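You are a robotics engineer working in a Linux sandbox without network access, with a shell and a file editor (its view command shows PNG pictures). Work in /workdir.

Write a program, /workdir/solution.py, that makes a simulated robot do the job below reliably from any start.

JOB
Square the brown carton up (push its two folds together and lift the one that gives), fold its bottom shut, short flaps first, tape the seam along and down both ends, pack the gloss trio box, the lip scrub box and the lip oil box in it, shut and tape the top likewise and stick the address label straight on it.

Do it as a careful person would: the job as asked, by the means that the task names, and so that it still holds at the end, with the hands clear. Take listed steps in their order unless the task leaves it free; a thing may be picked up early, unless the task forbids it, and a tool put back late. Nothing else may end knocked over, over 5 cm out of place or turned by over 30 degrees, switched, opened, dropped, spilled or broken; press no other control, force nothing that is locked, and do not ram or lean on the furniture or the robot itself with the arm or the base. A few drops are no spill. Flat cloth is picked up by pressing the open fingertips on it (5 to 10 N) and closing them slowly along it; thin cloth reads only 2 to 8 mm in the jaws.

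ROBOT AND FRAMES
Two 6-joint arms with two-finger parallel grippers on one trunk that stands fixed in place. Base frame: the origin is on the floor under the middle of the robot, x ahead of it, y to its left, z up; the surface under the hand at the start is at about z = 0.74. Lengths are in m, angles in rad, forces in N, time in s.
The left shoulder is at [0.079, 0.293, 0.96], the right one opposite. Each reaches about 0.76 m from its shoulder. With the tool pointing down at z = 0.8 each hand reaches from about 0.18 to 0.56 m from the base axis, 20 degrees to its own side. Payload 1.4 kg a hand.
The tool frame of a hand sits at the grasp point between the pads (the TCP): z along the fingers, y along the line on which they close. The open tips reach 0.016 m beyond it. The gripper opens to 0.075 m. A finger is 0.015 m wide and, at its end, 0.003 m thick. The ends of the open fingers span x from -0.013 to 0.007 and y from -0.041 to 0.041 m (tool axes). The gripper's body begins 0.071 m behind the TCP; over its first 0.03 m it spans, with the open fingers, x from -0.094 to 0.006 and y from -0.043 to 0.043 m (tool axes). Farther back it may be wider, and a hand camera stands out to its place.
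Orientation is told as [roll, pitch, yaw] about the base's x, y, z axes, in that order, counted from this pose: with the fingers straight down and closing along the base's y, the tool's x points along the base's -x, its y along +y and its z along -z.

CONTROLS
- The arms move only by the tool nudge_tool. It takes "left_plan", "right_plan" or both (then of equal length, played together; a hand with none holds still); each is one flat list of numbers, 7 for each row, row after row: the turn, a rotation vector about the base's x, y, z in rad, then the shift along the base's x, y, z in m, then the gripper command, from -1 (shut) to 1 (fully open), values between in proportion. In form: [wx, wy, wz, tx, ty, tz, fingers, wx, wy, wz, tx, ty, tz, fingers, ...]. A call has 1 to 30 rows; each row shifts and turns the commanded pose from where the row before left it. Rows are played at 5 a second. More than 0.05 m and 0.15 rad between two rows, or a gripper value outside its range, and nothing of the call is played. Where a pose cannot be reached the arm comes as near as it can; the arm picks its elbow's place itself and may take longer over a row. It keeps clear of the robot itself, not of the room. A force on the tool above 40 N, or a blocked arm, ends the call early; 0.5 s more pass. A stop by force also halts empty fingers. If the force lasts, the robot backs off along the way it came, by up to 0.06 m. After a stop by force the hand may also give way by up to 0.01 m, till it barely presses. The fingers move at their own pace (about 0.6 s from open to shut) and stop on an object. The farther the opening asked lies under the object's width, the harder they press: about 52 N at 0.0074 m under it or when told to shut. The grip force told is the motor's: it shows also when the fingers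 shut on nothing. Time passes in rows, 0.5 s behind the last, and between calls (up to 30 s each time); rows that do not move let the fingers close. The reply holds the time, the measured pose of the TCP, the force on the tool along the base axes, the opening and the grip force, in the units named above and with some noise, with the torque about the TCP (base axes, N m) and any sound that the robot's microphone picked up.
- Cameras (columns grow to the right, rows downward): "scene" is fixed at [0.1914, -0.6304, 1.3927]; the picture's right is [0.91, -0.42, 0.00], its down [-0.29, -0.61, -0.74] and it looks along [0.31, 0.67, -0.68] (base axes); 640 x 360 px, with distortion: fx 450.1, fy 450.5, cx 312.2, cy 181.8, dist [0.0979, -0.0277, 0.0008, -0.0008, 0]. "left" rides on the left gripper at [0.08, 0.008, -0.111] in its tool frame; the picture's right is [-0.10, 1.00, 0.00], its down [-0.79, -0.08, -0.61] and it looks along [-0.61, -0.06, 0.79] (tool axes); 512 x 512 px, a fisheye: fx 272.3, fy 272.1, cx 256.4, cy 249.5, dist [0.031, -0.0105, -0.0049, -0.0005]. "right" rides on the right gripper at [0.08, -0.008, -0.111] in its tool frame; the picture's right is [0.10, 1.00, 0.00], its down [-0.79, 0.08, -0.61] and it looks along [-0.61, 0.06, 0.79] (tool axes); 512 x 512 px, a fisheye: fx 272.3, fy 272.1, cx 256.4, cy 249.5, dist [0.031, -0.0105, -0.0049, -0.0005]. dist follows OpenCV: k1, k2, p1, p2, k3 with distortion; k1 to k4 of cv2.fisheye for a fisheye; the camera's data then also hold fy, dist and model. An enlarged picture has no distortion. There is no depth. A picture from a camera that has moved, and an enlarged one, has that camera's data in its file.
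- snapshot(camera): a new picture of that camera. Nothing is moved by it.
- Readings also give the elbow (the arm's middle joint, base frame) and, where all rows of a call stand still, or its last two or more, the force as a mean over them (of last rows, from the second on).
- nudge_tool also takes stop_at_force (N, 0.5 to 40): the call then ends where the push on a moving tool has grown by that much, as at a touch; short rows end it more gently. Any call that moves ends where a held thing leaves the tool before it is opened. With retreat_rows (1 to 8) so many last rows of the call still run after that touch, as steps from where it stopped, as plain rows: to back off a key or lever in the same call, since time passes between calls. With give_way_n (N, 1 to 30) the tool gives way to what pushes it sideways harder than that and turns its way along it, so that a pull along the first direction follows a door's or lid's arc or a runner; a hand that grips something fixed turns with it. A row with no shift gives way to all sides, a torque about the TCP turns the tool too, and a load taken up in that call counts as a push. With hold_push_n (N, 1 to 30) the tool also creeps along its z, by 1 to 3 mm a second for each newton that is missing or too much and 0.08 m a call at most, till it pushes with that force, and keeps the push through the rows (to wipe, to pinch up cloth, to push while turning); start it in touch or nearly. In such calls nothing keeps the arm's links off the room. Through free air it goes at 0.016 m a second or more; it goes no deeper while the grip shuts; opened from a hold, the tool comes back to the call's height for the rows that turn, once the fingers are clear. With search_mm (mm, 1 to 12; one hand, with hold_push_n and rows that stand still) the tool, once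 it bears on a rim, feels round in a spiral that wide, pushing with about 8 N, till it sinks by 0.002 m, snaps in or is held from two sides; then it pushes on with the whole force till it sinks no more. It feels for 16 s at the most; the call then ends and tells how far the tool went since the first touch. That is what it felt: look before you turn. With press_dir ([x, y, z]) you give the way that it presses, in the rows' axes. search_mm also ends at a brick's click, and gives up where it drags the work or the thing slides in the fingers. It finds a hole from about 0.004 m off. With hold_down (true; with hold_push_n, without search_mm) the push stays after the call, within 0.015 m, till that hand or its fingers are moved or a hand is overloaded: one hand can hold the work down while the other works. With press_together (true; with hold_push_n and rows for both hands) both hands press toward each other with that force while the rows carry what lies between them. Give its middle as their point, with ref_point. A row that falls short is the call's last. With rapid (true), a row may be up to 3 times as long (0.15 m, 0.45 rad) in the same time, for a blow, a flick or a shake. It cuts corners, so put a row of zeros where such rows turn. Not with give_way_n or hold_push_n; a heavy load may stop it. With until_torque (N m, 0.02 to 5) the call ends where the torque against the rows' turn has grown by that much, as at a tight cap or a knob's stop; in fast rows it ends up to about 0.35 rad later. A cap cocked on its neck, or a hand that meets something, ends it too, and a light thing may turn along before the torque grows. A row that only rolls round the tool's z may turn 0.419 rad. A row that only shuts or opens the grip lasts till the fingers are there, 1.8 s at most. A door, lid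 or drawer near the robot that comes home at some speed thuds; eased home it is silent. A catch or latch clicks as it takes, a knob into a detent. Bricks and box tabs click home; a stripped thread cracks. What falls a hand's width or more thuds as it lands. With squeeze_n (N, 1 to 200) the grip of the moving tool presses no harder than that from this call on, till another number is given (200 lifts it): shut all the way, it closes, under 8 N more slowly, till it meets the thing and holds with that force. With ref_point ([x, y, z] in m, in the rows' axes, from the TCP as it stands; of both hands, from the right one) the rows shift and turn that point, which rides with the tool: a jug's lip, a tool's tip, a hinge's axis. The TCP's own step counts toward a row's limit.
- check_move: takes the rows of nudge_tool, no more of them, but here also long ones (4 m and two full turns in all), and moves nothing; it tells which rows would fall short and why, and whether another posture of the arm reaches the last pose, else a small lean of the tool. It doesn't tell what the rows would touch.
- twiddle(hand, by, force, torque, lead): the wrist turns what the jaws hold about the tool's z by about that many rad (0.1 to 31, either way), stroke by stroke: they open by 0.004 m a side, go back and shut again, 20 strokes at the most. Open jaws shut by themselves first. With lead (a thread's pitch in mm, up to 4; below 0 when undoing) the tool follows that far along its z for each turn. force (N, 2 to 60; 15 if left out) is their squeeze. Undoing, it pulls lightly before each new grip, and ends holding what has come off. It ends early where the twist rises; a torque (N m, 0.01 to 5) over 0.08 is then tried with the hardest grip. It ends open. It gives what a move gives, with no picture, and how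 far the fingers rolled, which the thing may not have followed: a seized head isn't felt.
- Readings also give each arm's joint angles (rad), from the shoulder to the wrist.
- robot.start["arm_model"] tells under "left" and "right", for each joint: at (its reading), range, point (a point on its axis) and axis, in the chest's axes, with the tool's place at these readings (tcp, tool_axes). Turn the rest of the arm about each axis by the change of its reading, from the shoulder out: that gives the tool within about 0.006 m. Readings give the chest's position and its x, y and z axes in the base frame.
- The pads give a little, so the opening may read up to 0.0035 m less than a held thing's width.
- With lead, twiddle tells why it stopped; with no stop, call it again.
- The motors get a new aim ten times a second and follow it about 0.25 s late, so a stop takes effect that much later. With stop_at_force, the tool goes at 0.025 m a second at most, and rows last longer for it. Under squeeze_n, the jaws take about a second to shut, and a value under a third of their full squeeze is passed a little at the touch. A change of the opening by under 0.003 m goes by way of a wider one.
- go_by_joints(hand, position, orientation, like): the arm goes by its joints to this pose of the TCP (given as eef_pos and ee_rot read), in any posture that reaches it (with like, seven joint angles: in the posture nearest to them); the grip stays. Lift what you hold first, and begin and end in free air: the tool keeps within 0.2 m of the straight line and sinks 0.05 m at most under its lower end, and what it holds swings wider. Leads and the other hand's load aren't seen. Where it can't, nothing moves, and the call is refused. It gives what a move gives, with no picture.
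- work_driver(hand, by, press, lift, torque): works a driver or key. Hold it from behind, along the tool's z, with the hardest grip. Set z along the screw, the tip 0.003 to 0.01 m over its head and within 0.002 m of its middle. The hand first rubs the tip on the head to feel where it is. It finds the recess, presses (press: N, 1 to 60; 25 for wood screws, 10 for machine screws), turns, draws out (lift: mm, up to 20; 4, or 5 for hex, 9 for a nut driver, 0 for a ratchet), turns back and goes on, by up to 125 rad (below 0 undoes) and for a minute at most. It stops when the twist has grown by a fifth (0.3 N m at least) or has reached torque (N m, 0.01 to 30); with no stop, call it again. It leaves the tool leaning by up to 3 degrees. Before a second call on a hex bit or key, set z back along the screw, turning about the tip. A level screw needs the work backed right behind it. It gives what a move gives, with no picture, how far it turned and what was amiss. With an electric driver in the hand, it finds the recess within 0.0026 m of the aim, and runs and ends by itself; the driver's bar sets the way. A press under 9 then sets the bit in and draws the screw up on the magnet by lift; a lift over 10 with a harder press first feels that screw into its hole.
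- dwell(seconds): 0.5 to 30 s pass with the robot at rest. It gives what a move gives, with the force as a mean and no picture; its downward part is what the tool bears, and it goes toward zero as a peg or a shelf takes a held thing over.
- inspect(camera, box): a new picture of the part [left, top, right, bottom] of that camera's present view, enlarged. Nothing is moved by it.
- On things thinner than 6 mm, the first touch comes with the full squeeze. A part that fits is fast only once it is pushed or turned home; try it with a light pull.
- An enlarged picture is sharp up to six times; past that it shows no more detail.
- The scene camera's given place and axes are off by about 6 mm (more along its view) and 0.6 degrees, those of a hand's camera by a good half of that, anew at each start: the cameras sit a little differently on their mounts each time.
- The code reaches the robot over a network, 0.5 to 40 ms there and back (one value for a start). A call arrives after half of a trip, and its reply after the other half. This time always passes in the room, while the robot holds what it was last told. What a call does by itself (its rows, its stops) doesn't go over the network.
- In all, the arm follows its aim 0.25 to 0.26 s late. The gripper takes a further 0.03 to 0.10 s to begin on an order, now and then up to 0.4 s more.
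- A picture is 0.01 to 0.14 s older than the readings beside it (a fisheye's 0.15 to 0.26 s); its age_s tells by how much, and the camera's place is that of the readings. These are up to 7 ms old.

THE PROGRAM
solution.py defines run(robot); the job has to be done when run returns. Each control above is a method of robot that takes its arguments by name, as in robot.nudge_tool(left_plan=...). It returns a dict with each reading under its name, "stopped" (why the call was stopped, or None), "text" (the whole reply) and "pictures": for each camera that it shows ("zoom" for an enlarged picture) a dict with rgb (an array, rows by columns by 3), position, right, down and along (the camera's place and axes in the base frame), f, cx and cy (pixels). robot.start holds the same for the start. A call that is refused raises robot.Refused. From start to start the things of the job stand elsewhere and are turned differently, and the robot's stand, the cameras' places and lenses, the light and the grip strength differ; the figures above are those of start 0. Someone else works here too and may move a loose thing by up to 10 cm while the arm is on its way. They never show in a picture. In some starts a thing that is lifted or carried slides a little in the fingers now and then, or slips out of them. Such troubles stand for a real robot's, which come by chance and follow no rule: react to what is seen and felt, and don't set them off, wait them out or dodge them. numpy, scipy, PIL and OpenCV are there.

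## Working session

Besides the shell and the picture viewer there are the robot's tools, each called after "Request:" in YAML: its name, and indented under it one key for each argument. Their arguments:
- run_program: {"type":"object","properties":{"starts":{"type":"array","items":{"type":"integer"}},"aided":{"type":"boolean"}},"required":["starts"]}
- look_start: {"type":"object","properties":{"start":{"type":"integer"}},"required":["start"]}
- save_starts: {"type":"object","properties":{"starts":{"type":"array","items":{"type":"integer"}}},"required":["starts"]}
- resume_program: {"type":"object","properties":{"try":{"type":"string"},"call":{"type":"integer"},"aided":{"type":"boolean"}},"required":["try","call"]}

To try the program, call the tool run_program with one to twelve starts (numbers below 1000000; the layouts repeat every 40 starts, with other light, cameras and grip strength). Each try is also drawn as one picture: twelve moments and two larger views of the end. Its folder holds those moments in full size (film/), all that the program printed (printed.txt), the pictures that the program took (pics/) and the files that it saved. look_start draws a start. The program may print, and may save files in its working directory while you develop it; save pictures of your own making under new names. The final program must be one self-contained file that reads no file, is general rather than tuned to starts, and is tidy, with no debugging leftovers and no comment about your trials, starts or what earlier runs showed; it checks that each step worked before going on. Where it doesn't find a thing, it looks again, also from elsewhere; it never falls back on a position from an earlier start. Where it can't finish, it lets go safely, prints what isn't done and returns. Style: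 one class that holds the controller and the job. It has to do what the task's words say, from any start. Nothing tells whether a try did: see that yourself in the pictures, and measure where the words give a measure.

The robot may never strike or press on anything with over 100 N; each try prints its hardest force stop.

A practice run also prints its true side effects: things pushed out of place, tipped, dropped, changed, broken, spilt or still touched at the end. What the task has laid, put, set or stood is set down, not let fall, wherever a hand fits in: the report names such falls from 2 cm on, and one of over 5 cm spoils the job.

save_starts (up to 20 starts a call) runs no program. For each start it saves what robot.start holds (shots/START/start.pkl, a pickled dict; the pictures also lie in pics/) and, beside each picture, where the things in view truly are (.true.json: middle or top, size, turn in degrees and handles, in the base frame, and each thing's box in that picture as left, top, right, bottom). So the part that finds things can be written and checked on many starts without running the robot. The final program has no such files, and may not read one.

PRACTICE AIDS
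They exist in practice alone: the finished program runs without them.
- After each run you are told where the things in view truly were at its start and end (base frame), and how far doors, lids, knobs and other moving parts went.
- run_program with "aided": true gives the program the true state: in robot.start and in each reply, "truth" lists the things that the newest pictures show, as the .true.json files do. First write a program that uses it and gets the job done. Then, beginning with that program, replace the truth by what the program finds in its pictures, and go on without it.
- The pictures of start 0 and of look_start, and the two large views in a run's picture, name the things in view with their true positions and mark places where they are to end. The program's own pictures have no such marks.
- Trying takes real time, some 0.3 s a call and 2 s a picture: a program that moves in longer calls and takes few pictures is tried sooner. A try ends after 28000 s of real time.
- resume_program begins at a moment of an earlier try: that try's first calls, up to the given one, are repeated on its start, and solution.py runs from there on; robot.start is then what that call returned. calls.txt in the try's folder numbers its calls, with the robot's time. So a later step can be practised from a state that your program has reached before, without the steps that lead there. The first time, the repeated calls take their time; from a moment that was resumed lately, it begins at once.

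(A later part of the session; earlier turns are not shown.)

```bash
cd /workdir && cat src/d_see.py
```

```text
    # ------------------------------------------------------------ looking

    def view_of(self, h):
        picture, (p, R) = self.reading['pictures'][h], self.read_pose(h)
        axes = np.c_[picture['right'], picture['down'], picture['along']]
        self.mount[h] = Camera((picture['position'] - p) @ R, R.T @ axes,
                               [picture[k] for k in ('f', 'fy', 'cx', 'cy')] + list(picture['dist']))
        view = View(h, inverse(ARMS[h], p, R)[0], self.mount[h], np.log(picture['rgb'].astype(np.float32) + 8))
        camera, blind = self.camera(view), blind_spots(view.mount, opening(self.width(h)), view.image.shape[:2])
        centres, radii = self.balls(OTHER[h])
        sizes = 1.2 * camera.lens[0] * (radii + .012) / length(centres - camera.p)
        for pixel, size in zip(project(camera, centres), sizes):
            cv2.circle(blind, pixel.astype(int), int(size), 1, -1)
        view.image[blind > 0] = np.nan
        return view

    def snap(self, h):
        self.wait(.5)
        self.reading = {**self.reading, **self.robot.snapshot(camera=h)}
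        return self.view_of(h)

    def camera(self, view):
        return camera_of(view, self.error[view.hand])

    def perch(self, h, azimuth, pitch, z=1.01):
        """A waypoint high over the near part of the table; the azimuth counts outward."""
        out = heading(azimuth if h == 'left' else -azimuth)
        return Way(at_height(ARMS[h].root + out * .26, z), frame_zx(mix(-EZ, out, pitch), -out), 1)

    def rest(self, h):
        self.go(h, self.perch(h, -5 if h == 'left' else 25, 15))

    def glance(self, h, azimuth, pitch):
        self.go(h, self.perch(h, azimuth, pitch))
        return self.snap(h)

    def view_ways(self, h, centre, leans, distances, ease=.7):
        """Waypoints within easy reach from which the camera looks at the centre."""
        draws = self.rng.uniform((0, 0, leans[0], distances[0]), (360, 360, leans[1], distances[1]), (2500, 4))
        ways = [gaze_at(centre, mix(-EZ, heading(a), lean), distance, heading(b)) for a, b, lean, distance in draws]
        score = self.rate(h, [[way] for way in ways], room=.045)
        ways = [way for way, x in zip(ways, score) if x > min(ease, score.max() - .1)]
        if score.max() < .3:
            raise Trouble(f'the {h} camera cannot be brought near enough')
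        return ways, np.array([inverse(self.arm[h], way.p, way.R)[0] for way in ways])

    def look(self, h, points, leans=(0, 60), ignore=(), side=EZ, ease=.7):
        """A picture, rather from that side, in which as many of the points as may be are in clear sight."""
        centre = points.mean(0)
        ways, q = self.view_ways(h, centre, leans, length(points - centre).max() + vec(.13, .33), ease)
        blind = cv2.dilate(blind_spots(self.mount[h], 1, (512, 512)), np.ones((25, 25)))
        cameras = [carried(self.mount[h], way.p, way.R) for way in ways]
        pixels = np.array([project(camera, points) for camera in cameras])
        columns, rows = np.moveaxis(np.clip(pixels, 10, 501).astype(int), -1, 0)
        lost = (blind[rows, columns] > 0) | (np.abs(pixels - 256) > 246).any(-1)
        solids = [box for name, box in self.room.items() if not name.startswith(('table', *ignore))]
        lost |= np.array([hidden(camera.p, points, solids) for camera in cameras])
        rays = np.array([camera.p - centre for camera in cameras])
        cost = lost.mean(1) + .12 * np.abs(q - self.target[h].q).max(1) + .7 * length(rays) - .3 * unit(rays) @ side
        self.go(h, ways[cost.argmin()])
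        return self.snap(h)

    def tints_at(self, view, points, solids=()):
        camera = self.camera(view)
        found = tints(colours(cv2.blur(view.image, (3, 3)), project(camera, points))) - self.wood[view.hand]
        found[hidden(camera.p, points, solids)] = np.nan
        return found

    def chart(self, views, colour, points):
        """How like the colour each point is, from -.5 to .5; 0 where it is not seen."""
        total, weights = 0, .03 if colour == 'wood' else 1e-4
        for view in views:
            like = likeness(self.tints_at(view, points, [self.room['trunk']]), colour) - .5
            weight = np.isfinite(like) * unit(self.camera(view).p - points)[..., 2] ** 4
            total, weights = total + np.nan_to_num(like) * weight, weights + weight
        return (total / weights).astype(np.float32)

    def seek(self, name, views, guess, within, turns=None):
        """Where the thing's colours are best seen round the guess, and how well."""
        thing = THINGS[name]
        cell = .0035 + .015 * min(thing.half[:2])
        points = square_grid(int((within + thing.half.max()) / cell), cell) + guess.c
        allowed = length(points - guess.c) < within
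        charts = [self.chart(views, mark.colour, points + EZ * mark.middle[2]) for mark in thing.marks]
        if name == 'table':
            charts = [np.maximum(charts[0], -.1)]
        else:
            allowed &= self.on_table(points, 0)
        yaws = yaw_of(guess.R[:, 0]) + vec(*(thing.turns if turns is None else turns))
        score, index, yaw = best_match(charts, cell, thing.marks, yaws, allowed)
        return Box(points.reshape(-1, 3)[index], yawed(yaw), thing.half), score

    def fit(self, views, names, model, spreads, reach, wobble=WOBBLE):
        images = [(view.image, cut_out(view.image, self.wood[view.hand], names) if names else view.image) for view in views]
        return fit_edges(images, [self.camera(view) for view in views], model, spreads, reach, self.rng, wobble)

    def fit_thing(self, name, box, views, spread, reach, wobble=WOBBLE):
        """The thing's box, shifted and turned so that its edges lie on those in the pictures, and the fit."""
        def box_at(x):
            return Box(box.c + vec(x[0], x[1], 0), yawed(x[2]) @ box.R, box.half)

        def model(x, eye):
            edges, solids = THINGS[name].shape((eye - box.c) @ box.R)
            c, R, _ = box_at(x)
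            return placed(edges, c, R), [moved(solid, c, R) for solid in solids]

        fit = self.fit(views, THINGS[name].colours, model, vec(1, 1, .7 / box.half[0] / DEG) * spread, reach, wobble)
        return box_at(fit.x), fit

    def gauge(self, h, centre, count):
        """Pictures of the centre from postures that differ as much as they can."""
        ways, q = self.view_ways(h, centre, (0, 52), (.25, .4))
        J = np.array([np.c_[jacobian(self.arm[h], x), np.eye(6)[:, :2] * .5] for x in q]) * vec(10, 10, 10, 3, 3, 3)[:, None]
        known, chosen, views = np.eye(8), [], []
        for _ in range(count):
            gains = known + np.swapaxes(J, 1, 2) @ J
            chosen.append(np.argmax(np.linalg.slogdet(gains)[1] - 9 * np.isin(range(len(q)), chosen)))
            known = gains[chosen[-1]]
        for i in sorted(chosen, key=lambda i: q[i, 5]):
            self.go(h, ways[i])
            views.append(self.snap(h))
        self.rest(h)
        return views

    def calibrate(self, views, anew):
        """Finds the errors of the arms and their cameras from pictures of the flat carton."""
        start, sights = self.room['flat carton'], []
        if anew:
            guess = start._replace(R=self.table_top.R @ yawed(-90))
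            boxes = [self.seek('flat carton', [view], guess, .13)[0] for view in views]
            start = min(boxes, key=lambda box: np.median([apart(box, other) for other in boxes]))
        for view in views:
            box = self.seek('flat carton', [view], start, .1, range(-16, 17, 4))[0] if anew else start
            fit = self.fit_thing('flat carton', box, [view], 1e-6, 40 if anew else 20, WOBBLE * (12 if anew else 2.5))[1]
            if np.nanmean(fit.support) > .2 and np.isfinite(fit.support).mean() > .45:
                doubt = np.linalg.inv(fit.information[3:, 3:] + np.eye(6) * 1e3) + np.diag(WOBBLE * .7) ** 2
                camera = carried(fit.cameras[0], -box.c @ box.R, box.R.T)
                sights.append((view, camera, np.linalg.cholesky(np.linalg.inv(doubt))))
        if not sights:
            raise Trouble('the flat carton is not seen')

        def unpack(x):
            box = Box(start.c + vec(x[0], x[1], 0) * .1, yawed(x[2] * 20) @ start.R, start.half)
            return box, dict(zip(HANDS, x[3:].reshape(2, -1) * ERROR_SPREADS))

        def misses(x):
            (box, error), rows = unpack(x), []
            for view, camera, weights in sights:
                seen, due = carried(camera, box.c, box.R), camera_of(view, error[view.hand])
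                rows.append(np.r_[(due.p - seen.p) @ seen.R, turn_of(seen.R.T @ due.R)] @ weights)
            return np.array(rows)

        x = np.zeros(3 + 2 * len(ERROR_SPREADS))
        J = np.stack([(misses(step) - misses(x)) * 100 for step in np.eye(len(x)) * .01], -1)
        for _ in range(15):
            miss = misses(x)
            trust = 1 / (1 + (length(miss) / max(5, 1.5 * np.median(length(miss)))) ** 2)
            weighted = (J * trust[:, None, None]).reshape(-1, len(x))
            x -= np.linalg.solve(weighted.T @ weighted + np.eye(len(x)), weighted.T @ (miss * trust[:, None]).ravel() + x)
        if min(sum(sight[0].hand == h and off < 9 for sight, off in zip(sights, length(miss))) for h in HANDS) < 5:
            raise Trouble('the flat carton is not seen well enough to gauge the arms')
        self.room['flat carton'], self.error = unpack(x)
        for h in HANDS:
            self.arm[h] = arm_of(h, self.error[h])
            self.stay(h, 1)
        return length(miss)

    def on_table(self, points, margin):
        table = self.table_top
        return (np.abs((points - table.c) @ table.R)[..., :2] < table.half[:2] - margin).all(-1)

    def chart_room(self, views):
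        """Finds the table, with the walls and the clutter beside it, and the leaflet."""
        self.table_top = c, R, half = self.seek('table', views, block((.55, -.15, TABLE), (0, 0, 0)), .3)[0]
        self.room['side wall'] = moved(block((.3, half[1] + .2, 0), (1, .2, 1)), c, R)
        self.room['rear wall'] = moved(block((half[0] + .2, 0, 0), (.2, 1, 1)), c, R)
        self.room['clutter'] = moved(block((0, -half[1] - .3, 0), (.4, .24, .12)), c, R)
        c, R, _ = self.seek('leaflet', views, Box(c + R[:, 0] * .14, R @ yawed(-90), half), .16)[0]
        self.room['leaflet'] = moved(block((0, .02, .16), (.23, .025, .17)), c, R @ turn(-34 * DEG * EX))

    def gauge_wood(self, views):
        """The tint of the table's wood in each camera: it is brighter than most of what lies before the robot."""
        for h in HANDS:
            found = np.vstack([self.tints_at(view, square_grid(30, .01) * (.7, 1.2, 0) + (.45, -.12, TABLE)).reshape(-1, 3)
                               for view in views if view.hand == h])
            found = found[np.isfinite(found[:, 0])]
            low, high = np.percentile(found[:, 0], (55, 90))
            self.wood[h] = self.wood[h] + np.median(found[(found[:, 0] > low) & (found[:, 0] < high)], 0)

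    def overview(self, glances):
        self.rest('right')
        views = []
        for h in HANDS:
            views += [self.glance(h, *aim) for aim in glances[h]]
            self.rest(h)
        return views

    def find(self, name, views):
        """Seeks a thing all over the table, in further pictures if need be."""
        R = self.room[name].R if name in self.room else self.table_top.R @ yawed(-90)
        guess = Box(self.table_top.c + EZ * THINGS[name].half[2], R, THINGS[name].half)
        for glances in (None, FURTHER_GLANCES):
            views += self.overview(glances) if glances else []
            box, score = self.seek(name, views, guess, .7)
            if score > (.2 if name in ('label feeder', 'flat carton') else .3):
                self.room[name] = box
                return
        raise Trouble(f'the {name} is not found')

    def recognize(self, name, views):
        """Takes the thing's place from pictures that show it from near by; tells whether it was where it was thought."""
        before = self.room[name]
        box, score = self.seek(name, views, before, .13)
        box, fit = self.fit_thing(name, box, views, *((.004, 14) if name in BOXES else (.008, 24)))
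        if score < .24 or np.nanmean(fit.support) < .15:
            return None
        self.room[name] = box
        return apart(before, box)

    def locate(self, name, *hands):
        """Looks at a thing from near by, again if it has been moved, and all over the table if it is gone."""
        for _ in range(4):
            moved_by = self.recognize(name, [self.look(h, corners(self.room[name]), ignore=[name]) for h in hands])
            if moved_by is None:
                self.find(name, self.overview(GLANCES))
            elif moved_by < .045:
                return self.room[name]
        raise Trouble(f'the {name} is not seen clearly')

    def see_gun_in_hand(self):
        """Corrects the grasp by what the gun has slid and turned in the jaws."""
        view, (name, _, grasp, _, _), (p, R) = self.snap('right'), self.held['right'], self.pose('right')[:2]

        def grasp_at(x):
            return grasp._replace(p=grasp.p + vec(x[0], 0, x[1]), R=turn(EY * x[2] * DEG) @ grasp.R)

        def model(x, eye):
            axes = R @ grasp_at(x).R.T
            return placed(GUN_EDGES, p - axes @ grasp_at(x).p, axes), []

        fit = self.fit([view], [], model, vec(.005, .004, 1.5), 40, WOBBLE / 3)
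        self.hold('right', name, self.held['right'].origin, grasp_at(fit.x))

    def set_carton(self, carton):
        self.carton = carton
        self.room.pop('flat carton', None)
        self.room.update(panels(carton))

    def fit_carton(self, guess, views, skew, flaps):
        """How well a carton near the guess fits the pictures, that carton and the cameras; skew and flaps are spreads."""
        def carton_at(x):
            return settled(Carton(guess.c + vec(x[0], x[1], 0), yawed(x[2]) @ guess.R, guess.skew + x[3],
                                  guess.flaps + vec(x[4:], OPEN)))

        def model(x, eye):
            boxes = panels(carton_at(x)).values()
            return edges_of(boxes, .016), boxes

        fit = self.fit(views, [], model, np.r_[.02, .02, 8, skew, np.ones(4) * flaps], 80)
        points = model(fit.x, None)[0].points
        cells = np.vstack([np.rint(project(camera, points) / 20) + 1000 * i for i, camera in enumerate(fit.cameras)])
        support = np.full(len(cells), np.nan)
        np.fmax.at(support, np.unique(cells, axis=0, return_inverse=True)[1].ravel(), fit.support)
        return np.nanmean(support), carton_at(fit.x), fit.cameras

    @staticmethod
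    def scan_flaps(carton, views, cameras):
        """The carton with each upper flap at the angle at which its rim and its sides lie best on edges in the pictures."""
        def with_flap(i, angle):
            flaps = carton.flaps.copy()
            flaps[0, i] = angle
            return carton._replace(flaps=flaps)

        def evidence(i, angle):
            solids, total = panels(with_flap(i, angle)), float(abs(angle - carton.flaps[0, i]) < 8)
            c, R, half = solids[f"carton upper {'short' if i < 2 else 'long'} flap {i}"]
            face, side, up = (R * half).T
            edges = joined([part for p in (c + face, c - face) for part in (
                edge(p + up - side, p + up + side, gap=half[1] / 6),
                *[edge(p + end - up * .4, p + end + up, gap=.014) for end in (side, -side)])])
            for view, camera in zip(views, cameras):
                profiles, seen = edge_profiles(view.image, *trace(camera, edges), edges.kinds, 2)
                found = np.where(seen & ~hidden(camera.p, edges.points, solids.values()), profiles.max(1) - .65, np.nan)
                total += np.nansum(np.fmax(*found.reshape(2, -1)) * np.repeat((1, 1.5), (12, 8)))
            return total

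        for i in (3, 2, 1, 0):
            if i > 1 or carton.flaps[0, 2:].min() < 70:
                carton = with_flap(i, max(range(-24, 104, 2), key=partial(evidence, i)))
        return carton

    def see_carton(self, others=(), skew=2, flaps=3):
        """Takes the carton's place and angles from new pictures; it may also be in one of the other states."""
        for tries in range(4):
            states = [self.carton, *others]
            points = np.vstack([corners(box) for box in panels(self.carton).values()])
            views = [self.look(h, points, (25, 65), ['carton']) for h in HANDS]
            fits = [self.fit_carton(state, views, skew, flaps) for state in states]
            if max(fit[0] for fit in fits) < .45:
                for c, R, *angles in states * (24 * (1 + min(tries, 1)) // len(states)):
                    x, y, yaw = self.rng.normal(size=3) * (.06, .06, 12 + 20 * tries)
                    fits.append(self.fit_carton(Carton(c + vec(x, y, 0), yawed(yaw) @ R, *angles), views, skew + 3 * tries, flaps))
            support, carton, cameras = max(fits, key=lambda fit: fit[0])
            if support > .3 and carton.R[2, 2] > .5 and carton.flaps[0, 2:].min() < 80:
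                scanned = self.scan_flaps(carton, views, cameras)
                if np.abs(scanned.flaps - carton.flaps).max() > 10:
                    support, carton, _ = self.fit_carton(scanned, views, 2, 3)
            if support > .36 and self.on_table(carton.c, .03):
                self.set_carton(faced_up(carton))
            if support > .38 and length(carton.c - states[0].c) < .05 and length(turn_of(carton.R @ states[0].R.T)) < .5:
                return views
        raise Trouble('the carton is not seen clearly')

    def bare_seam(self):
        """For places 5 mm apart, along the seam and down both ends: whether they look like the card beside them."""
        (c, R, _, _), contrast = self.carton, np.nan
        along, across = np.meshgrid(np.linspace(-.145, .145, 59), (-.045, -.011, .011, .045))
        points = c + np.stack([np.clip(along, -.114, .114), across, TOP - np.maximum(np.abs(along) - .114, 0)], -1) @ R.T
        normals = np.where(np.abs(along[..., None]) > .114, np.sign(along[..., None]) * R[:, 0], EZ)
        for h, k in zip(HANDS, (-1, 1)):
            view = self.look(h, points[:, along[0] * k > .02].reshape(-1, 3), (25, 80), (), R[:, 0] * k * 4 + EZ * 2, .5)
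            tint = self.tints_at(view, points, [Box(c, R, vec(.113, .083, .053))])
            tint[dot(unit(self.camera(view).p - points), normals) < .3] = np.nan
            contrast = np.fmax(contrast, length((tint[1:3] - tint[::3]) * (.3, 1, 1)).min(0))
        return contrast < .08

    def is_taped(self):
        return np.convolve(self.bare_seam(), np.ones(3)).max() < 3

    def see_packed(self, name):
        """How far a box lies beside its place in the carton, as far as that matters; None if its colour is not seen there."""
        c, R, _, _ = self.carton
        points = c + square_grid(20, .005) * (1, .7, 0) @ R.T
        for side in (0, -1, 1):
            view = self.look('left', points[::8, ::8].reshape(-1, 3), (0, 25), side=EZ + R[:, 1] * side)
            if np.nansum(likeness(self.tints_at(view, points, panels(self.carton).values()), THINGS[name].colours[0])) > 25:
                break
        else:
            return None
        if name != 'lip scrub box':
            return np.zeros(3)
        place = stowed(self.carton, name)
        top, score = self.seek('lip scrub top', [view], place._replace(c=place.c + EZ * place.half[2]), .03, range(-15, 16, 5))
        top, fit = self.fit_thing('lip scrub top', top, [view], .004, 14, WOBBLE / 20)
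        _, carton, (camera,) = self.fit_carton(self.carton, [view], 1, 3)
        middle = camera.p + camera.R @ ((top.c - fit.cameras[0].p) @ fit.cameras[0].R)
        return (middle - stowed(carton, name).c) * (1, 1, 0) * (score > .2)
```

```bash
cd /workdir && sed -n 1,400p src/e_job.py
```

```text
    # ------------------------------------------------------------ handling things

    def free_spot(self, wish, needs, margin, ignore=(), avoid=None, reach=1):
        """The place nearest to the wish, within the left arm's reach, where the balls `needs` find room on the table."""
        spots = at_height(wish, TABLE + .03) + square_grid(25, .01).reshape(-1, 3)
        centres, radii = spots[:, None] + needs[:, :3], needs[:, 3]
        gaps = [(box_gap(box, centres) - radii).min(1) for name, box in self.room.items()
                if not name.startswith(('table', *ignore))]
        gaps += [ball_gap((centres, radii), avoid)] if avoid else []
        lack = np.maximum(-np.min(gaps, 0), 0) + np.maximum(length((spots - ARMS['left'].root)[:, :2]) - reach, 0)
        return spots[np.argmin(length((spots - wish) * (2, 1, 0)) + 10 * lack + 99 * ~self.on_table(spots, margin))]

    def ease_of(self, h, name, grasps, *goals):
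        """How well the best of the grasps suits the thing where it lies and at the goals."""
        return self.rate(h, [lifts(grasp, self.room[name], *goals) for grasp in grasps], (name,)).max()

    def pick(self, h, name, grasps, *goals):
        """Takes the thing by the grasp that suits it best, also at the goals, and lifts it."""
        for _ in range(4):
            box = self.room[name]
            grasp = self.choose(h, grasps, lambda grasp: lifts(grasp, box, *goals), (name,))
            self.go(h, on(box, grasp, .07))
            moved_by = self.recognize(name, [self.snap(h)])
            if moved_by is None:
                self.locate(name, h)
            elif moved_by < .025:
                break
        else:
            raise Trouble(f'the {name} is not where it was seen')
        box = self.room[name]
        self.move({h: on(box, grasp, .04)})
        self.settle(h)
        self.move({h: on(box, grasp)}, .05)
        self.jaws(h, -1)
        if abs(self.width(h) + .002 - 2 * (HANDLE if name == 'tape gun' else box).half[1]) > .007:
            raise Trouble(f'the {name} is not in the jaws')
        self.hold(h, name, self.room.pop(name), grasp)
        self.move({h: on(box, self.held[h].grasp, .06)}, .05)
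        self.check_hold(h)

    def hold(self, h, name, origin, grasp):
        balls = balls_of(name)
        self.held[h] = Load(name, origin, grasp._replace(grip=-1),
                            np.c_[(balls[:, :3] - grasp.p) @ grasp.R, balls[:, 3]], GUN_WEIGHT if name == 'tape gun' else .6)

    def check_hold(self, h):
        if self.held[h] and self.width(h) < .01:
            (name, origin, grasp, _, _), (p, R) = self.held[h], self.pose(h)[:2]
            self.held[h] = None
            self.room[name] = Box(at_height(p - R @ grasp.R.T @ grasp.p, origin.c[2]), yawed(yaw_of(R @ grasp.R[0])), origin.half)
            raise Trouble(f'the {name} has slipped out of the jaws')

    def set_down(self, h, goal):
        """Lowers what is held from just over its place till it bears, and opens the jaws a little."""
        name, _, grasp, _, weight = self.held[h]
        self.check_hold(h)
        self.trim(h)
        self.move({h: on(goal, grasp, .02)}, .06)
        self.check_hold(h)
        self.trim(h, [EZ] if self.lag(h)[2] < -.012 else [])
        self.move({h: [on(goal, grasp, -.004), on(goal, grasp, -.006, -EZ * weight)]}, .03, rest=2)
        self.held[h], self.room[name] = None, goal
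        self.target[h] = self.target[h]._replace(wrench=np.zeros(6))
        self.jaws(h, -1)
        self.jaws(h, opening(self.width(h) + (.03 if name == 'tape gun' else .013)))

    def put(self, h, goal):
        self.go(h, on(goal, self.held[h].grasp, .06), .6)
        self.set_down(h, goal)
        self.move({h: shifted(self.wanted(h), EZ * .07)})

    def slide(self, name, goal, holds, force):
        """Presses fingertips on the thing and draws it to the goal."""
        box = self.room[name]
        self.meet({h: finger_on(h, box, holds[h], .035) for h in holds})
        self.move({h: [finger_on(h, box, holds[h]), finger_on(h, box, holds[h], 0, -EZ * force)] for h in holds}, .04)
        for share in np.linspace(0, 1, int(apart(box, goal) / .05) + 2)[1:]:
            self.move({h: finger_on(h, between(box, goal, share), holds[h], 0, -EZ * force) for h in holds}, .06)
            for h in holds:
                self.trim(h, [EZ])
        self.move({h: [finger_on(h, goal, holds[h]), finger_on(h, goal, holds[h], .04)] for h in holds})
        self.room[name] = goal

    def rake(self, h, name):
        """Draws a thing that lies too far off toward the arm: a box by its top, the gun by its hub or its roll."""
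        box = self.room[name]
        ways = heading(yaw_of(HANDY[h] - box.c) + vec(0, 15, -15, 30, -30, 45, -45, 60, -60)[:, None])
        swept = corners(box) + ways[:, None, None] * np.linspace(.03, .1, 5)[:, None, None]
        gaps = [box_gap(solid, swept).min((1, 2)) for other, solid in self.room.items() if other not in (name, 'table')]
        way = ways[np.argmax(np.minimum(np.min(gaps, 0), .02) - np.arange(len(ways)) * .0008)]
        goal, back = box._replace(c=box.c + way * .09), -way @ box.R
        if name == 'tape gun':
            points, force = [ROLL + EZ * .025 + back * x for x in (.027, 0, -.036)], 9
        else:
            points, force = [back * .55 / np.abs(back / box.half).max() + EZ * box.half[2]], 3.5
        hold = self.choose(h, holds_at(points), lambda hold: [
            finger_on(h, box, hold, .035), finger_on(h, box, hold), finger_on(h, goal, hold)], (name,))
        self.slide(name, goal, {h: hold}, force)

    def shift_box(self, name, reach, avoid=None):
        """Carries a box to a free spot within that reach; one that cannot be grasped is only drawn nearer."""
        if self.ease_of('left', name, grasps_on(name, LEANING)) < .25:
            return self.rake('left', name)
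        spot = self.free_spot(HANDY['left'], np.array([[0, 0, 0, .07], [0, 0, .11, .105]]), .05, (name,), avoid, reach)
        self.pick('left', name, grasps_on(name, LEANING))
        grasp, azimuth = self.held['left'].grasp, yaw_of(spot - ARMS['left'].root)
        goals = [Box(at_height(spot, TABLE + THINGS[name].half[2]), yawed(azimuth + yaw + flip), THINGS[name].half)
                 for yaw in (0, 20, -20, 45, -45, 70, -70) for flip in symmetries(name)]
        self.put('left', self.choose('left', goals, lambda goal: [on(goal, grasp, .06), on(goal, grasp, .02)]))

    def park(self, name):
        """Sees to it that a box lies out of the carton's way."""
        for _ in range(5):
            if (box_gap(self.locate(name, 'left'), self.zone[0]) - self.zone[1]).min() > -.01:
                return
            self.shift_box(name, .56, self.zone)

    def fetch(self, name):
        """Takes a box from straight above, first bringing it to where that can be done."""
        for tries in range(6):
            self.locate(name, 'left')
            if self.ease_of('left', name, grasps_on(name, UPRIGHT)) > .4 - .07 * tries:
                return self.pick('left', name, grasps_on(name, UPRIGHT))
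            self.shift_box(name, .43)
        raise Trouble(f'the {name} does not come within reach')

    # ------------------------------------------------------------ getting ready

    def survey(self):
        """Finds the table and the things on it, and gauges the arms."""
        self.room = dict(FIXTURES, unseen=block((.6, 0, TABLE), (.45, 1, .1)))
        views = self.overview(GLANCES)
        self.gauge_wood(views)
        self.chart_room(views)
        self.find('flat carton', views)
        gauges = [view for h in HANDS for view in self.gauge(h, self.room['flat carton'].c, 8)]
        self.calibrate(gauges, True)
        views += gauges
        self.calibrate(views, False)
        self.chart_room(views)
        for name in (*BOXES, 'label feeder', 'tape gun'):
            self.find(name, views)
        del self.room['unseen']
        self.gun_home = self.locate('tape gun', 'right')
        self.rest('right')
        self.locate('label feeder', 'left')

    def make_room(self):
        """Chooses the places for the work and takes the boxes out of them."""
        loose, flat, feeder = (*BOXES, 'flat carton'), self.room['flat carton'], self.room['label feeder']
        way_to_label = feeder.c - feeder.R[:, 1] * vec(.1, .15, .2)[:, None], np.zeros(3)
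        for work, (wish, yaw, balls, margin, reach) in WORK.items():
            balls = np.c_[balls[:, :3] @ yawed(yaw).T, balls[:, 3]]
            wish = self.spots[wish].c if wish in WORK else vec(*wish, 0)
            spot = self.free_spot(wish, balls, margin, loose, way_to_label if work == 'long flaps' else None, reach)
            self.spots[work] = Box(at_height(spot, flat.c[2]), yawed(yaw), flat.half)
        zone = [(self.spots[work], WORK[work].balls) for work in WORK]
        zone += [(between(flat, self.spots['squaring'], share), FLAT_BALLS) for share in (.2, .4, .6, .8)]
        zone += [(self.spots['long flaps'], np.array([[0, .15, 0, .09]]))]
        self.zone = np.vstack([box.c + balls[:, :3] @ box.R.T for box, balls in zone]), np.hstack([balls[:, 3] for _, balls in zone])
        for name in sorted(BOXES, key=lambda name: length(self.room[name].c - ARMS['left'].root)):
            self.park(name)

    def lay_flat(self):
        """Slides the flat carton to its place, with a fold toward each hand."""
        for tries in range(5):
            flat, goal = self.locate('flat carton', *HANDS), self.spots['squaring']
            if apart(flat, goal) < .025 + .005 * tries:
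                return
            options = {h: holds_at([vec(k * x, y, .002) for x in (.16, .11, .06, -.06) for y in (0, -.09, .09)])
                       for h, k in zip(HANDS, (-1, 1))}
            places = [between(flat, goal, share) for share in (0, .5, 1)]
            holds = self.choose_pair(options, lambda h, hold: [finger_on(h, flat, hold, .035)]
                                     + [finger_on(h, box, hold) for box in places], ('flat carton',))
            self.slide('flat carton', goal, holds, 5)
        raise Trouble('the flat carton does not come to its place')

    # ------------------------------------------------------------ the carton

    def square(self):
        for _ in range(2):
            if self.carton is None or self.carton.skew > 8:
                self.open_tube()
        if abs(self.carton.skew) > 14:
            raise Trouble('the carton does not stay square')

    def open_tube(self):
        """Pushes the folds together, lifts the right one and holds the tube over-folded till it has set."""
        if self.carton and self.carton.skew > 80:
            c, R, _, _ = self.carton
            self.carton, self.room = None, {name: box for name, box in self.room.items() if not name.startswith('carton')}
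            self.room['flat carton'] = Box(at_height(c, TABLE + .007), yawed(yaw_of(R[:, 0])), THINGS['flat carton'].half)
        if self.carton is None:
            self.lay_flat()
            self.set_carton(lying(self.room['flat carton'], 88))
        u, w, start = self.carton.R[:, 0], -self.carton.R[:, 2], 90 - self.carton.skew
        base = at_height(self.carton.c - u * .08 * sin(self.carton.skew), TABLE) - w * .01
        level, roll = {h: 0 for h in HANDS}, max(-20 - yaw_of(base + u * .3 - ARMS['right'].root), 0)

        def left(lean, out=0, lift=0, force=None):
            p = base - u * (.113 + out) + EZ * (lift + level['left'])
            return tip(p, turn(-w * lean * DEG) @ frame_zx(-EZ, -w), -1, force)

        def right(angle, lean, out=0, lift=0, force=None):
            p = base + u * (.114 + out) + mix(u, EZ, angle) * .16 + EZ * (lift + level['right'] - .003)
            return tip(p, turn(w * lean * DEG) @ frame_zx(-EZ, u) @ yawed(roll), -1, force)

        def squeeze(push, angle, left_lean, right_lean):
            """Pushes the folds together; tells how much farther apart they stay than those of a tube at that angle."""
            way = unit(u * .22 + mix(u, EZ, angle) * .16)
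            self.move({'left': left(left_lean, 0, 0, push * way - EZ * 3), 'right': right(angle, right_lean, 0, 0, -push * way)},
                      .08, .4)
            return (self.lag('left') - self.lag('right')) @ way

        left_lean, right_lean = np.interp(start, (22, 93), (25, 42)), np.interp(start, (0, 75), (20, 0))
        flat = start < 8
        start = 0 if flat else start
        self.meet({'left': left(left_lean, .015, .04), 'right': right(start, right_lean, .018, .04)})
        self.move({'left': left(left_lean, .011, 0, -EZ * 2.5), 'right': right(start, right_lean, .015, 0, -EZ * 2.5 * flat)}, .04, rest=2)
        for h in HANDS if flat else ():
            level[h] = -self.lag(h)[2] + (.0005 if h == 'right' else 0)
        self.move({'right': right(start, right_lean, .015, .002)})
        base = base - u * .011
        self.move({'right': right(start, right_lean, -.002, .001, -u * 2)}, .04)
        if flat:
            gap = squeeze(15, 0, 25, 20)
            squeeze(15, 22, 25, 15)
            squeeze(23, 22, 25, 15)
            for push, left_lean, right_lean in ((15, 27, 12), (19, 22, 16), (22, 27, 20)):
                if (give := gap - .0005 * (push - 15) - squeeze(push, 40, left_lean, right_lean)) > -.007:
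                    break
            else:
                squeeze(10, 0, 25, 20)
                squeeze(0, 0, 25, 20)
                raise Trouble('neither fold gives')
            if give > .04:
                raise Trouble('a hand has slipped off its fold')
        for push, angle, left_lean, right_lean in ((9, 45, 30, 10), (6, 75, 35, 0), (5, 93, 42, 0)):
            if angle >= min(start, 93):
                squeeze(push, angle, left_lean, right_lean)
        force = 9 * mix(u, EZ, 70)
        self.move({'left': left(42, 0, 0, force - EZ * 3), 'right': right(97, 0, 0, 0, -force)}, .08)
        self.move({'left': [left(38, .03, .06), left(25, .12, .19)]})
        self.move({'right': [right(angle, 0, 0, 0, -7 * mix(u, EZ, steep)) for angle, steep in ((118, 75), (139, 80))]}, .06)
        self.wait(10)
        self.move({'right': [right(118, 0, 0, 0, -2 * mix(u, EZ, 75)), right(100, 0, .005), right(80, 0, .015),
                             right(80, 0, .03, .045)]}, .08)
        states = [lying(Box(base + w * .01 + u * .08, np.c_[u, w, EZ], None), skew) for skew in (0, 35, 62, 87)]
        self.set_carton(states[0])
        self.see_carton(states[1:], skew=10)

    def lead_carton(self, goal):
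        """Pinches one of the upper long flaps and leads the carton to the goal.

        One that lies is first tipped up on the lower finger, till the flap is in line with the jaws. It then sags in them,
        so it is brought down at a slant, to roll on to its end over the rim that lands first.
        """
        start, lies, paths = self.carton, self.carton.R[2, 2] < .5, []
        hover = goal._replace(c=goal.c - goal.R[:, 1] * .065 * lies)
        for tilt in (22, 34) if lies else (0,):
            tilts = [tipped(start, tilt * share) for share in (0, .5, 1)]
            stages = [(settled(between(tilts[-1], hover, share)), .005 + lies * min(.01 + .1 * share, .038))
                      for share in np.linspace(0, 1, 6)]
            for grasp in flap_pinches(start):
                first, *up = [on(state, grasp, .016 * sin(tilt))._replace(R=tilts[-1].R @ grasp.R) for state in tilts]
                paths.append([shifted(first, start.R[:, 2] * .032), first, *up,
                              *[on(state, grasp, lift, EZ * lies) for state, lift in stages], on(goal, grasp), on(goal, grasp, .05)])
        scores = np.array([np.minimum(self.rate(h, [ways[:2] for ways in paths], ('arm',), .006), self.rate(h, paths, ('carton', 'arm')))
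                           - np.linspace(0, .3, len(paths)) + .2 * (h == 'left' and not lies) for h in HANDS])
        if scores.max() < -.35:
            raise Trouble('the hands find no way to lead the carton')
        hand, best = np.unravel_index(scores.argmax(), scores.shape)
        h, ways = HANDS[hand], [way._replace(grip=None) for way in paths[best]]
        self.rest(OTHER[h])
        self.arrive(h, paths[best][0])
        if length(self.lag(h)) > .014:
            raise Trouble('the hand does not get to the flap')
        self.move({h: ways[1:4]}, .06)
        self.jaws(h, -1)
        self.move({h: ways[4:-2]}, .08, .4)
        self.trim(h, [EZ])
        self.move({h: ways[-2]}, .04)
        self.jaws(h, 0)
        self.move({h: ways[-1]})
        self.set_carton(goal)
        self.see_carton([start] if lies else [start, between(start, goal, .5)], skew=2 if start.flaps.max() > 60 else 6)

    def place_carton(self, work):
        """Sees to it that the carton stands at the place for that work."""
        for _ in range(5):
            goal = settled(self.carton._replace(c=self.spots[work].c, R=self.spots[work].R))
            if apart(*[Box(carton.c, carton.R, vec(.11, .08, 0)) for carton in (self.carton, goal)]) < .025:
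                return
            self.lead_carton(goal)
        raise Trouble('the carton does not come to its place')

    def stand_up(self):
        if self.carton.R[2, 2] < .5 and self.carton.skew > 14:
            self.square()
        self.place_carton('short flaps')

    def roll_path(self, axis, most, after, h, grasp):
        """One hand's waypoints for a quarter turn of the carton about the axis, which runs from left to right.

        The hand turns along by `most`. The fingertips bear beside the carton's middle, toward the side that is to come up,
        so that its weight helps it round.
        """
        before, (lean, flip, pitch) = self.carton, grasp
        swing = wrap(yaw_of(after.R @ (axis @ before.R)) - yaw_of(axis))

        def way(angle, out=0, lift=0, push=0):
            across = heading(yaw_of(axis) + swing * angle / 90)
            inward, front = across if h == 'left' else -across, np.cross(EZ, across)
            height = (before.c[2] - TABLE) * cos(angle) + (after.c[2] - TABLE) * sin(angle)
            middle = at_height(before.c + (after.c - before.c) * angle / 90, TABLE + height + lift)
            ahead = mix(front, -EZ, pitch + min(angle, most))
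            R = frame_zx(mix(inward, ahead, lean), -ahead * flip)
            p = middle - mix(front, -EZ, angle) * .022 - mix(EZ, front, angle) * BOARD - inward * (.08 + BOARD + out)
            return poke(p, R, inward, push * inward)._replace(grip=.1)

        return ([way(0, .04, .02), way(0, .015), way(0), way(0, push=7)]
                + [way(angle, 0, .025, 7) for angle in range(0, 91, 15)] + [way(90, 0, .002, 7), way(90), way(90, .035)])

    def roll(self):
        """Takes the carton by its long walls between both hands and tips it forward by a quarter turn."""
        axis, options, plans = -self.carton.R[:, 1] * np.sign(self.carton.R[1, 1]), {}, []
        for h in HANDS:
            grasps = list(product((40, 47, 33, 54), (1, -1), (25, 15, 35, 5, 45, 55, 65)))
            scores = self.rate(h, [self.roll_path(axis, 0, self.carton, h, grasp)[2:3] for grasp in grasps], ('arm',), .01)
            options[h] = [grasp for grasp, score in zip(grasps, scores) if score > min(.4, scores.max() - .2)]
        for most, yaw, spot in product((90, 77, 64), (-106, -112, -100), (self.spots['short flaps'], self.spots['long flaps'])):
            states = [settled(self.carton._replace(c=spot.c, R=yawed(yaw - yaw_of(axis)) @ turn(-axis * angle * DEG) @ self.carton.R))
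                      for angle in (90, 0, 180)]
            path = partial(self.roll_path, axis, most, states[0])
            score, grasps = self.rate_pair(options, path, ('carton',))
            plans.append((score - (90 - most) * .005, grasps, path, states))
            if score > .25:
                break
        score, grasps, path, states = max(plans, key=lambda plan: plan[0])
        if score < -.4:
            raise Trouble('the hands find no way to turn the carton')
        paths = {h: path(h, grasps[h]) for h in HANDS}
        self.meet({h: paths[h][0] for h in HANDS})
        self.move({h: paths[h][1] for h in HANDS})
        self.settle(*HANDS)
        for first, last, speed in ((2, 4, .04), (4, 12, .15), (12, 14, .06)):
            self.move({h: paths[h][first:last] for h in HANDS}, speed, .7)
        self.set_carton(faced_up(states[0]))
        self.see_carton([faced_up(state) for state in states[1:]])

    def turn_over(self):
        """Gives the carton quarter turns till it stands on its taped end."""
        for _ in range(5):
            if self.carton.R[2, 2] > .5 and self.carton.flaps[1].min() > 60:
                return self.spread_long_flaps()
            self.roll()
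        raise Trouble('the carton does not turn over')

    def flap_point(self, kind, h, angle, out, radius):
        """A point that far outside the inner face of the upper flap on that hand's side; a radius below 0 is on its wall."""
        inward, face = self.flap_axes(kind, h, angle)
        half, height = (.11, .0465) if kind == 'short' else (.08, .05)
        return self.carton.c + EZ * height - inward * half + mix(EZ, inward, angle) * radius - face * out

    def flap_way(self, kind, h, R, angle, out=0, force=None, radius=.064):
        """Shut fingers on the outside of that flap."""
        return poke(self.flap_point(kind, h, angle, BOARD + out, radius), R, self.flap_axes(kind, h, angle)[1], force)

    def flap_axes(self, kind, h, angle):
        """The way into the carton from that flap's wall, and the way in which the flap folds at that angle."""
        inward = (self.carton.R[:, 0] if kind == 'short' else -self.carton.R[:, 1]) * (1 if h == 'left' else -1)
        return inward, mix(inward, -EZ, angle)

    def set_flaps(self, kind, angle, hands=HANDS):
        flaps = self.carton.flaps.copy()
        flaps[0, [FLAP_OF[kind][h] for h in hands]] = angle
        self.set_carton(self.carton._replace(flaps=flaps))

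    def fold_pair(self, kind, usual):
        """Folds two flaps down one after the other, while the other hand backs the opposite wall; tells whether they went."""
        upright = [h for h in ('right', 'left') if self.carton.flaps[0, FLAP_OF[kind][h]] < 38]
        if not upright:
            return True

        def push(h, R, *where):
            return self.flap_way(kind, h, R, *where)

        def back(h, R, out=0, force=None):
            return push(h, R, 0, out, force, -.02)

        def ready(h, R):
            return push(h, R, min(self.carton.flaps[0, FLAP_OF[kind][h]] + 6, 0), .025)

        def path(h, R):
            work, wait = [ready(h, R), push(h, R, 0), push(h, R, 90)], [back(h, R, .025)] + [back(h, R, .005)] * 2
            return work + wait if h == 'right' else wait + work

        options = {}
        for h in HANDS:
```

```bash
cd /workdir && cat src/bb_things.py
```

```text
# ---------------------------------------------------------------- the things

# Half the size of a thing that stands on the table, its colours, its coloured rectangles, the turns at which it is sought,
# and a function that gives its edges and solids for an eye; all in its own frame.
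Thing = namedtuple('Thing', 'half colours marks turns shape')
# A level rectangle of one colour; a framed one has another colour all round it.
Mark = namedtuple('Mark', 'colour middle half framed', defaults=(True,))


def block(centre, half):
    return Box(vec(*centre), np.eye(3), vec(*half))


def flat_shape(eye):
    """Edges and creases of the flat carton; x runs from the fold under its upper short wall to the other fold."""
    def at(x, y):
        return vec(x, y, min((x + .19) / .16, 1) * .0056)

    edges = [edge(at(.19, -.048), at(.19, .048), EX, STEP), edge(at(-.03, -.045), at(-.03, .045), EX, LINE)]
    for k in (1, -1):
        edges += [edge(at(.188, k * .052), at(.188, k * .128), EX, STEP),
                  edge(at(-.187, k * .0465), at(-.033, k * .0465), EY, LINE),
                  edge(at(-.027, k * .05), at(.187, k * .05), EY, LINE),
                  edge(at(-.03, k * .055), at(-.03, k * .125), EX, LINE)]
        facing = (eye[1] * k - .13) / eye[2]
        if facing < 0:
            edges += [edge(at(-.027, k * .13), at(.187, k * .13), EY * k, STEP),
                      edge(at(-.187, k * .1265), at(-.033, k * .1265), EY * k, STEP)]
        else:
            edges += [edge(vec(-.187, k * .13, -.007), vec(.027, k * .13, -.007), EY * k, STEP)]
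        if facing > .3:
            edges += [edge(at(-.027, k * .13), at(.187, k * .13), -EY * k, STEP)]
    height = -.007 * (eye[0] < -.19)
    return joined(edges + [edge(vec(-.189, -.125, height), vec(-.189, .125, height), -EX, STEP)]), []


def plain_box(colour, *half):
    box = block((0, 0, 0), half)
    return Thing(box.half, [colour], [Mark(colour, (0, 0, z), half[:2]) for z in (half[2], -half[2])],
                 np.arange(-90, 90, 9) * (.5 if half[0] == half[1] else 1), lambda eye: (edges_of([box], .007), [box]))


ROLLER, ROLL, GUN_WEIGHT = vec(.141, -.05, 0), vec(.036, .009, 0), 4.5
HANDLE = block((-.0915, -.017, 0), (.0615, .0105, .017))
GUN_EDGES = joined([circle(ROLL + EZ * .024, .052, 40), circle(ROLL + EZ * .0243, .036, 32),
                    circle(ROLL + EZ * .028, .0134, 12), circle(ROLLER + EZ * .025, .012, 12), edges_of([HANDLE], .009)])
GUN_BALLS = np.array([[x, -.017, 0, .019] for x in (-.14, -.11, -.08, -.05)]
                     + [[*(ROLL + heading(a) * .026), .032] for a in range(0, 360, 60)]
                     + [[x, y, z, .012] for x, y in ((.141, -.05), (.118, -.034), (.1, -.02)) for z in (-.018, .018)])
LABEL = block((0, -.026, .0375), (.038, .057, .0002))
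FEEDER = block((0, .004, 0), (.06, .055, .037))
BOXES = ('gloss trio box', 'lip scrub box', 'lip oil box')
THINGS = {
    'flat carton': Thing(vec(.19, .13, .007), ['card'], [Mark('card', (0, 0, 0), (.19, .13))], range(-88, 90, 4), flat_shape),
    'gloss trio box': plain_box('pink', .0525, .025, .013),
    'lip oil box': plain_box('yellow', .0475, .016, .016),
    'lip scrub box': plain_box('green', .026, .026, .02),
    'lip scrub top': plain_box('green', .026, .026, .0002),
    'tape gun': Thing(vec(.154, .063, .029), ['red', 'tape', 'black'],
                      [Mark('red', (.036, .009, .026), (.034, .034)), Mark('red', (-.09, -.017, .015), (.06, .012))],
                      range(-180, 180, 6), lambda eye: (GUN_EDGES, [HANDLE, block(ROLL, (.04, .04, .022))])),
    'label feeder': Thing(vec(.06, .085, .038), ['white', 'black'],
                          [Mark('white', LABEL.c, LABEL.half[:2]), Mark('black', (0, .045, .037), (.055, .011), False)]
                          + [Mark('black', (x, 0, .037), (.009, .05), False) for x in (-.05, .05)],
                          range(-90, 90, 6), lambda eye: (edges_of([LABEL, FEEDER], .009), [LABEL, FEEDER])),
    'label': plain_box('white', .057, .038, .0002),
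    'table': Thing(vec(.36, .6, 0), [], [Mark('wood', (0, 0, 0), (.36, .6), False)], range(-60, 60, 2), None),
    'leaflet': Thing(vec(.21, .03, 0), [], [Mark('white', (0, .03, 0), (.21, .03)), Mark('wood', (0, -.015, 0), (.21, .015), False)],
                     range(-21, 22, 3), None)}

# The set-up carton: the middle of its walls; its axes, along its long walls, across them and along the tube; how far
# it is off square; and the angles of the two short and the two long flaps, at the upper and at the lower end.
Carton = namedtuple('Carton', 'c R skew flaps')
BOARD, FLAP, TOP = .0035, .08, .0535
# The flap that each hand folds.
FLAP_OF = {'short': {'right': 0, 'left': 1}, 'long': {'left': 2, 'right': 3}}
# The angles of an end's flaps at the stages of shutting it.
STAGES = OPEN, *_ = (0, 0, 0, 0), (50, 50, 0, 0), (86, 86, 0, 0), (88, 88, 52, 52), (90, 90, 90, 90)


def panels(carton):
    """The carton's walls and flaps, by name."""
    (u, f, w), found = carton.R.T, {}
    across, square = mix(f, u, carton.skew), mix(u, -f, carton.skew)
    for i, (middle, inward) in enumerate(((u * .11, -square), (u * -.11, square), (across * .08, -f), (across * -.08, f))):
        kind, width, height = ('short', .08, .0465) if i < 2 else ('long', .11, .05)
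        side = np.cross(w, inward)
        found[f'carton wall {i}'] = Box(carton.c + middle - inward * BOARD / 2, np.stack([inward, side, w], 1),
                                        vec(BOARD / 2, width + .002, height))
        for end, out, angle in zip(('upper', 'lower'), (w, -w), carton.flaps[:, i]):
            along, face = mix(out, inward, angle), mix(inward, -out, angle)
            found[f'carton {end} {kind} flap {i}'] = Box(
                carton.c + middle + out * height + along * FLAP / 2 - face * BOARD / 2,
                np.stack([face, side, along], 1), vec(BOARD / 2, width - .002, FLAP / 2))
    return found


def settled(carton):
    """The carton, set down on the table."""
    lowest = min(box.c[2] - np.abs(box.R[2]) @ box.half for box in panels(carton).values())
    return carton._replace(c=carton.c + EZ * (TABLE - lowest))


def lying(flat, skew):
    """The tube that the flat carton makes when its lower wall stays in place; its bottom counts as the upper end."""
    u, w, _ = flat.R.T
    return settled(Carton(flat.c - u * .08 * (1 - sin(skew)), np.c_[u, EZ, -w], skew, np.zeros((2, 4))))


def tipped(carton, angle):
    """The lying carton, tipped up about the far rim of its lower wall."""
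    rim, tilt = carton.c - carton.R @ vec(0, .08, .13), turn(-carton.R[:, 0] * angle * DEG)
    return carton._replace(c=rim + tilt @ (carton.c - rim), R=tilt @ carton.R)


def faced_up(carton):
    """A standing carton with the end that is on top as its upper end and its long axis pointing to the right."""
    c, R, skew, flaps = carton
    if R[2, 2] < -.5:
        R, skew, flaps = R * vec(1, -1, -1), -skew, flaps[::-1, [0, 1, 3, 2]]
    if R[2, 2] > .5 and R[:, 0] @ heading(-60) < 0:
        R, flaps = R * vec(-1, -1, 1), flaps[:, [1, 0, 3, 2]]
    return Carton(c, R, skew, flaps)


def stowed(carton, name, yaw=0):
    """A box at its place in the carton."""
    (across, over), half = STOWAGE[name], THINGS[name].half
    return Box(carton.c + carton.R @ vec(0, across, over + half[2] - .0465), carton.R @ yawed(yaw), half)


def on(box, grasp, lift=0, force=None):
    """The waypoint for a grasp that is given in the frame of the box."""
    return Way(box.c + box.R @ grasp.p + EZ * lift, box.R @ grasp.R, grasp.grip, force)


def lifts(grasp, *boxes):
    """The waypoints for a grasp, over each of the boxes and at it."""
    return [on(box, grasp, lift) for box in boxes for lift in (.07, 0)]


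def between(a, b, share):
    """The box or carton a, part of the way to b."""
    return a._replace(c=a.c + (b.c - a.c) * share, R=turn(turn_of(b.R @ a.R.T) * share) @ a.R)


def apart(a, b):
    """How far the farthest corner of a box lies from where it was."""
    return length(corners(a) - corners(b)).max()


def finger_on(h, box, hold, lift=0, force=None):
    """Shut fingers on a point of the box, leaning away from their arm's root and rolled as the hold tells."""
    point, lean, roll = hold
    p = box.c + box.R @ point
    out = unit(at_height(p - ARMS[h].root, 0))
    return poke(p + EZ * lift, frame_zx(mix(-EZ, out, lean), -out) @ yawed(roll), -EZ, force)


def holds_at(points):
    return [(point, lean, roll) for point in points for lean in (10, 25, 38, 48, -12, -28, 57, 65) for roll in (0, 45, -45, 90, -90)]


def balls_of(name):
    """The balls that cover a thing that is carried, in its own frame."""
    return GUN_BALLS if name == 'tape gun' else np.c_[corners(block((0, 0, 0), THINGS[name].half - .008)), [.008] * 8]


def symmetries(name):
    """The turns that leave a small box as it was."""
    return range(0, 360, 90 if THINGS[name].half[0] == THINGS[name].half[1] else 180)


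def grasps_on(name, leans):
    """The ways to take a small box across its width, in its own frame."""
    half = THINGS[name].half
    return [Way(EZ * max(.024 - half[2], half[2] - .004), frame_zy(mix(-EZ, heading(yaw), lean), heading(yaw + 90)), 1)
            for lean in leans for yaw in symmetries(name)]


def flap_pinches(carton):
    """The ways to pinch one of the carton's upper long flaps, in its own frame."""
    pinches = []
    for along, lean, side, flip in product((0, -.045, .045, -.075, .075), PINCH_LEANS, (1, -1), (1, -1)):
        flap = mix(EZ, -EY * side, carton.flaps[0, 2 + (side < 0)])
        R = frame_zy(mix(-flap, EX, lean), np.cross(flap, EX) * flip)
        pinches.append(Way(vec(along, .0815 * side, .05) + flap * .062, R, .4))
    return pinches


def gun_grasps(side):
    """The ways to take the gun's handle: with the hand's camera toward the nose (-1) or away from it (1)."""
    return [Way(vec(-.045, -.017, -.004), frame_zy(mix(-EZ, EX, lean), EY * side), .6)
            for lean in ((15, 20, 10) if side < 0 else (0, 10, 20, 30, -10, 40))]


# Balls that cover the flat carton, and these with the room that squaring it up takes.
FLAT_BALLS = np.array([[x, y, 0, .06] for x in np.linspace(-.15, .15, 5) for y in (-.09, 0, .09)])
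SQUARING_BALLS = np.vstack([FLAT_BALLS, [[-.225, y, 0, .07] for y in (-.085, .085)], [[-.28, .045, .04, .07], [.2, 0, 0, .07]]])
ACROSS, ASLANT = -90, -32
# Where a kind of work is best done: a place or that of other work, the carton's yaw, balls that cover the room that it takes,
# the least distance from the table's edge, and the greatest from the left arm's root.
Work = namedtuple('Work', 'wish yaw balls margin reach')
WORK = {'squaring': Work((.41, -.14), ACROSS, SQUARING_BALLS, .11, 1),
        'short flaps': Work((.39, -.01), ACROSS, np.array([[0, 0, 0, .17]]), .095, 1),
        'long flaps': Work((.42, -.04), ASLANT, np.array([[0, 0, 0, .19]]), .13, 1),
        'packing': Work('short flaps', ACROSS, np.array([[x, y, 0, .06] for x in (-.075, .075) for y in (-.045, .045)]), .085, .445)}
# The table, as far as it might reach, and the robot's own trunk.
FIXTURES = {'table': block((.6, 0, TABLE - .1), (1, 2, .1)), 'trunk': block((-.025, 0, .86), (.197, .425, .025)),
            'mast': block((-.1, 0, 1.3), (.08, .08, .5))}
# Where each hand works most easily.
HANDY = {'left': vec(.35, .26, TABLE), 'right': vec(.4, -.46, TABLE)}
# The leans of the hand that packs a box, of the hand that only moves it, and of one that pinches a flap.
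UPRIGHT = (0, 4, -4)
LEANING = UPRIGHT + (15, -15, 25, -25, 35, -35, 45, -45)
PINCH_LEANS = (0, -15, 15, -30, 30, -45, 45, -60, 60)
# Where each box lies in the carton: across it, and over its floor.
STOWAGE = {'gloss trio box': (-.028, 0), 'lip scrub box': (-.034, .026), 'lip oil box': (.034, 0)}
# Azimuth and pitch of the pictures that give the overview.
GLANCES = {'left': ((-40, 3), (-45, 44), (0, 14), (-10, 44)), 'right': ((-35, 8), (-25, 42), (20, 34), (45, 5))}
FURTHER_GLANCES = {'left': ((-70, 25), (-25, 25), (15, 0)), 'right': ((-5, 15), (50, 25), (75, 0))}
```

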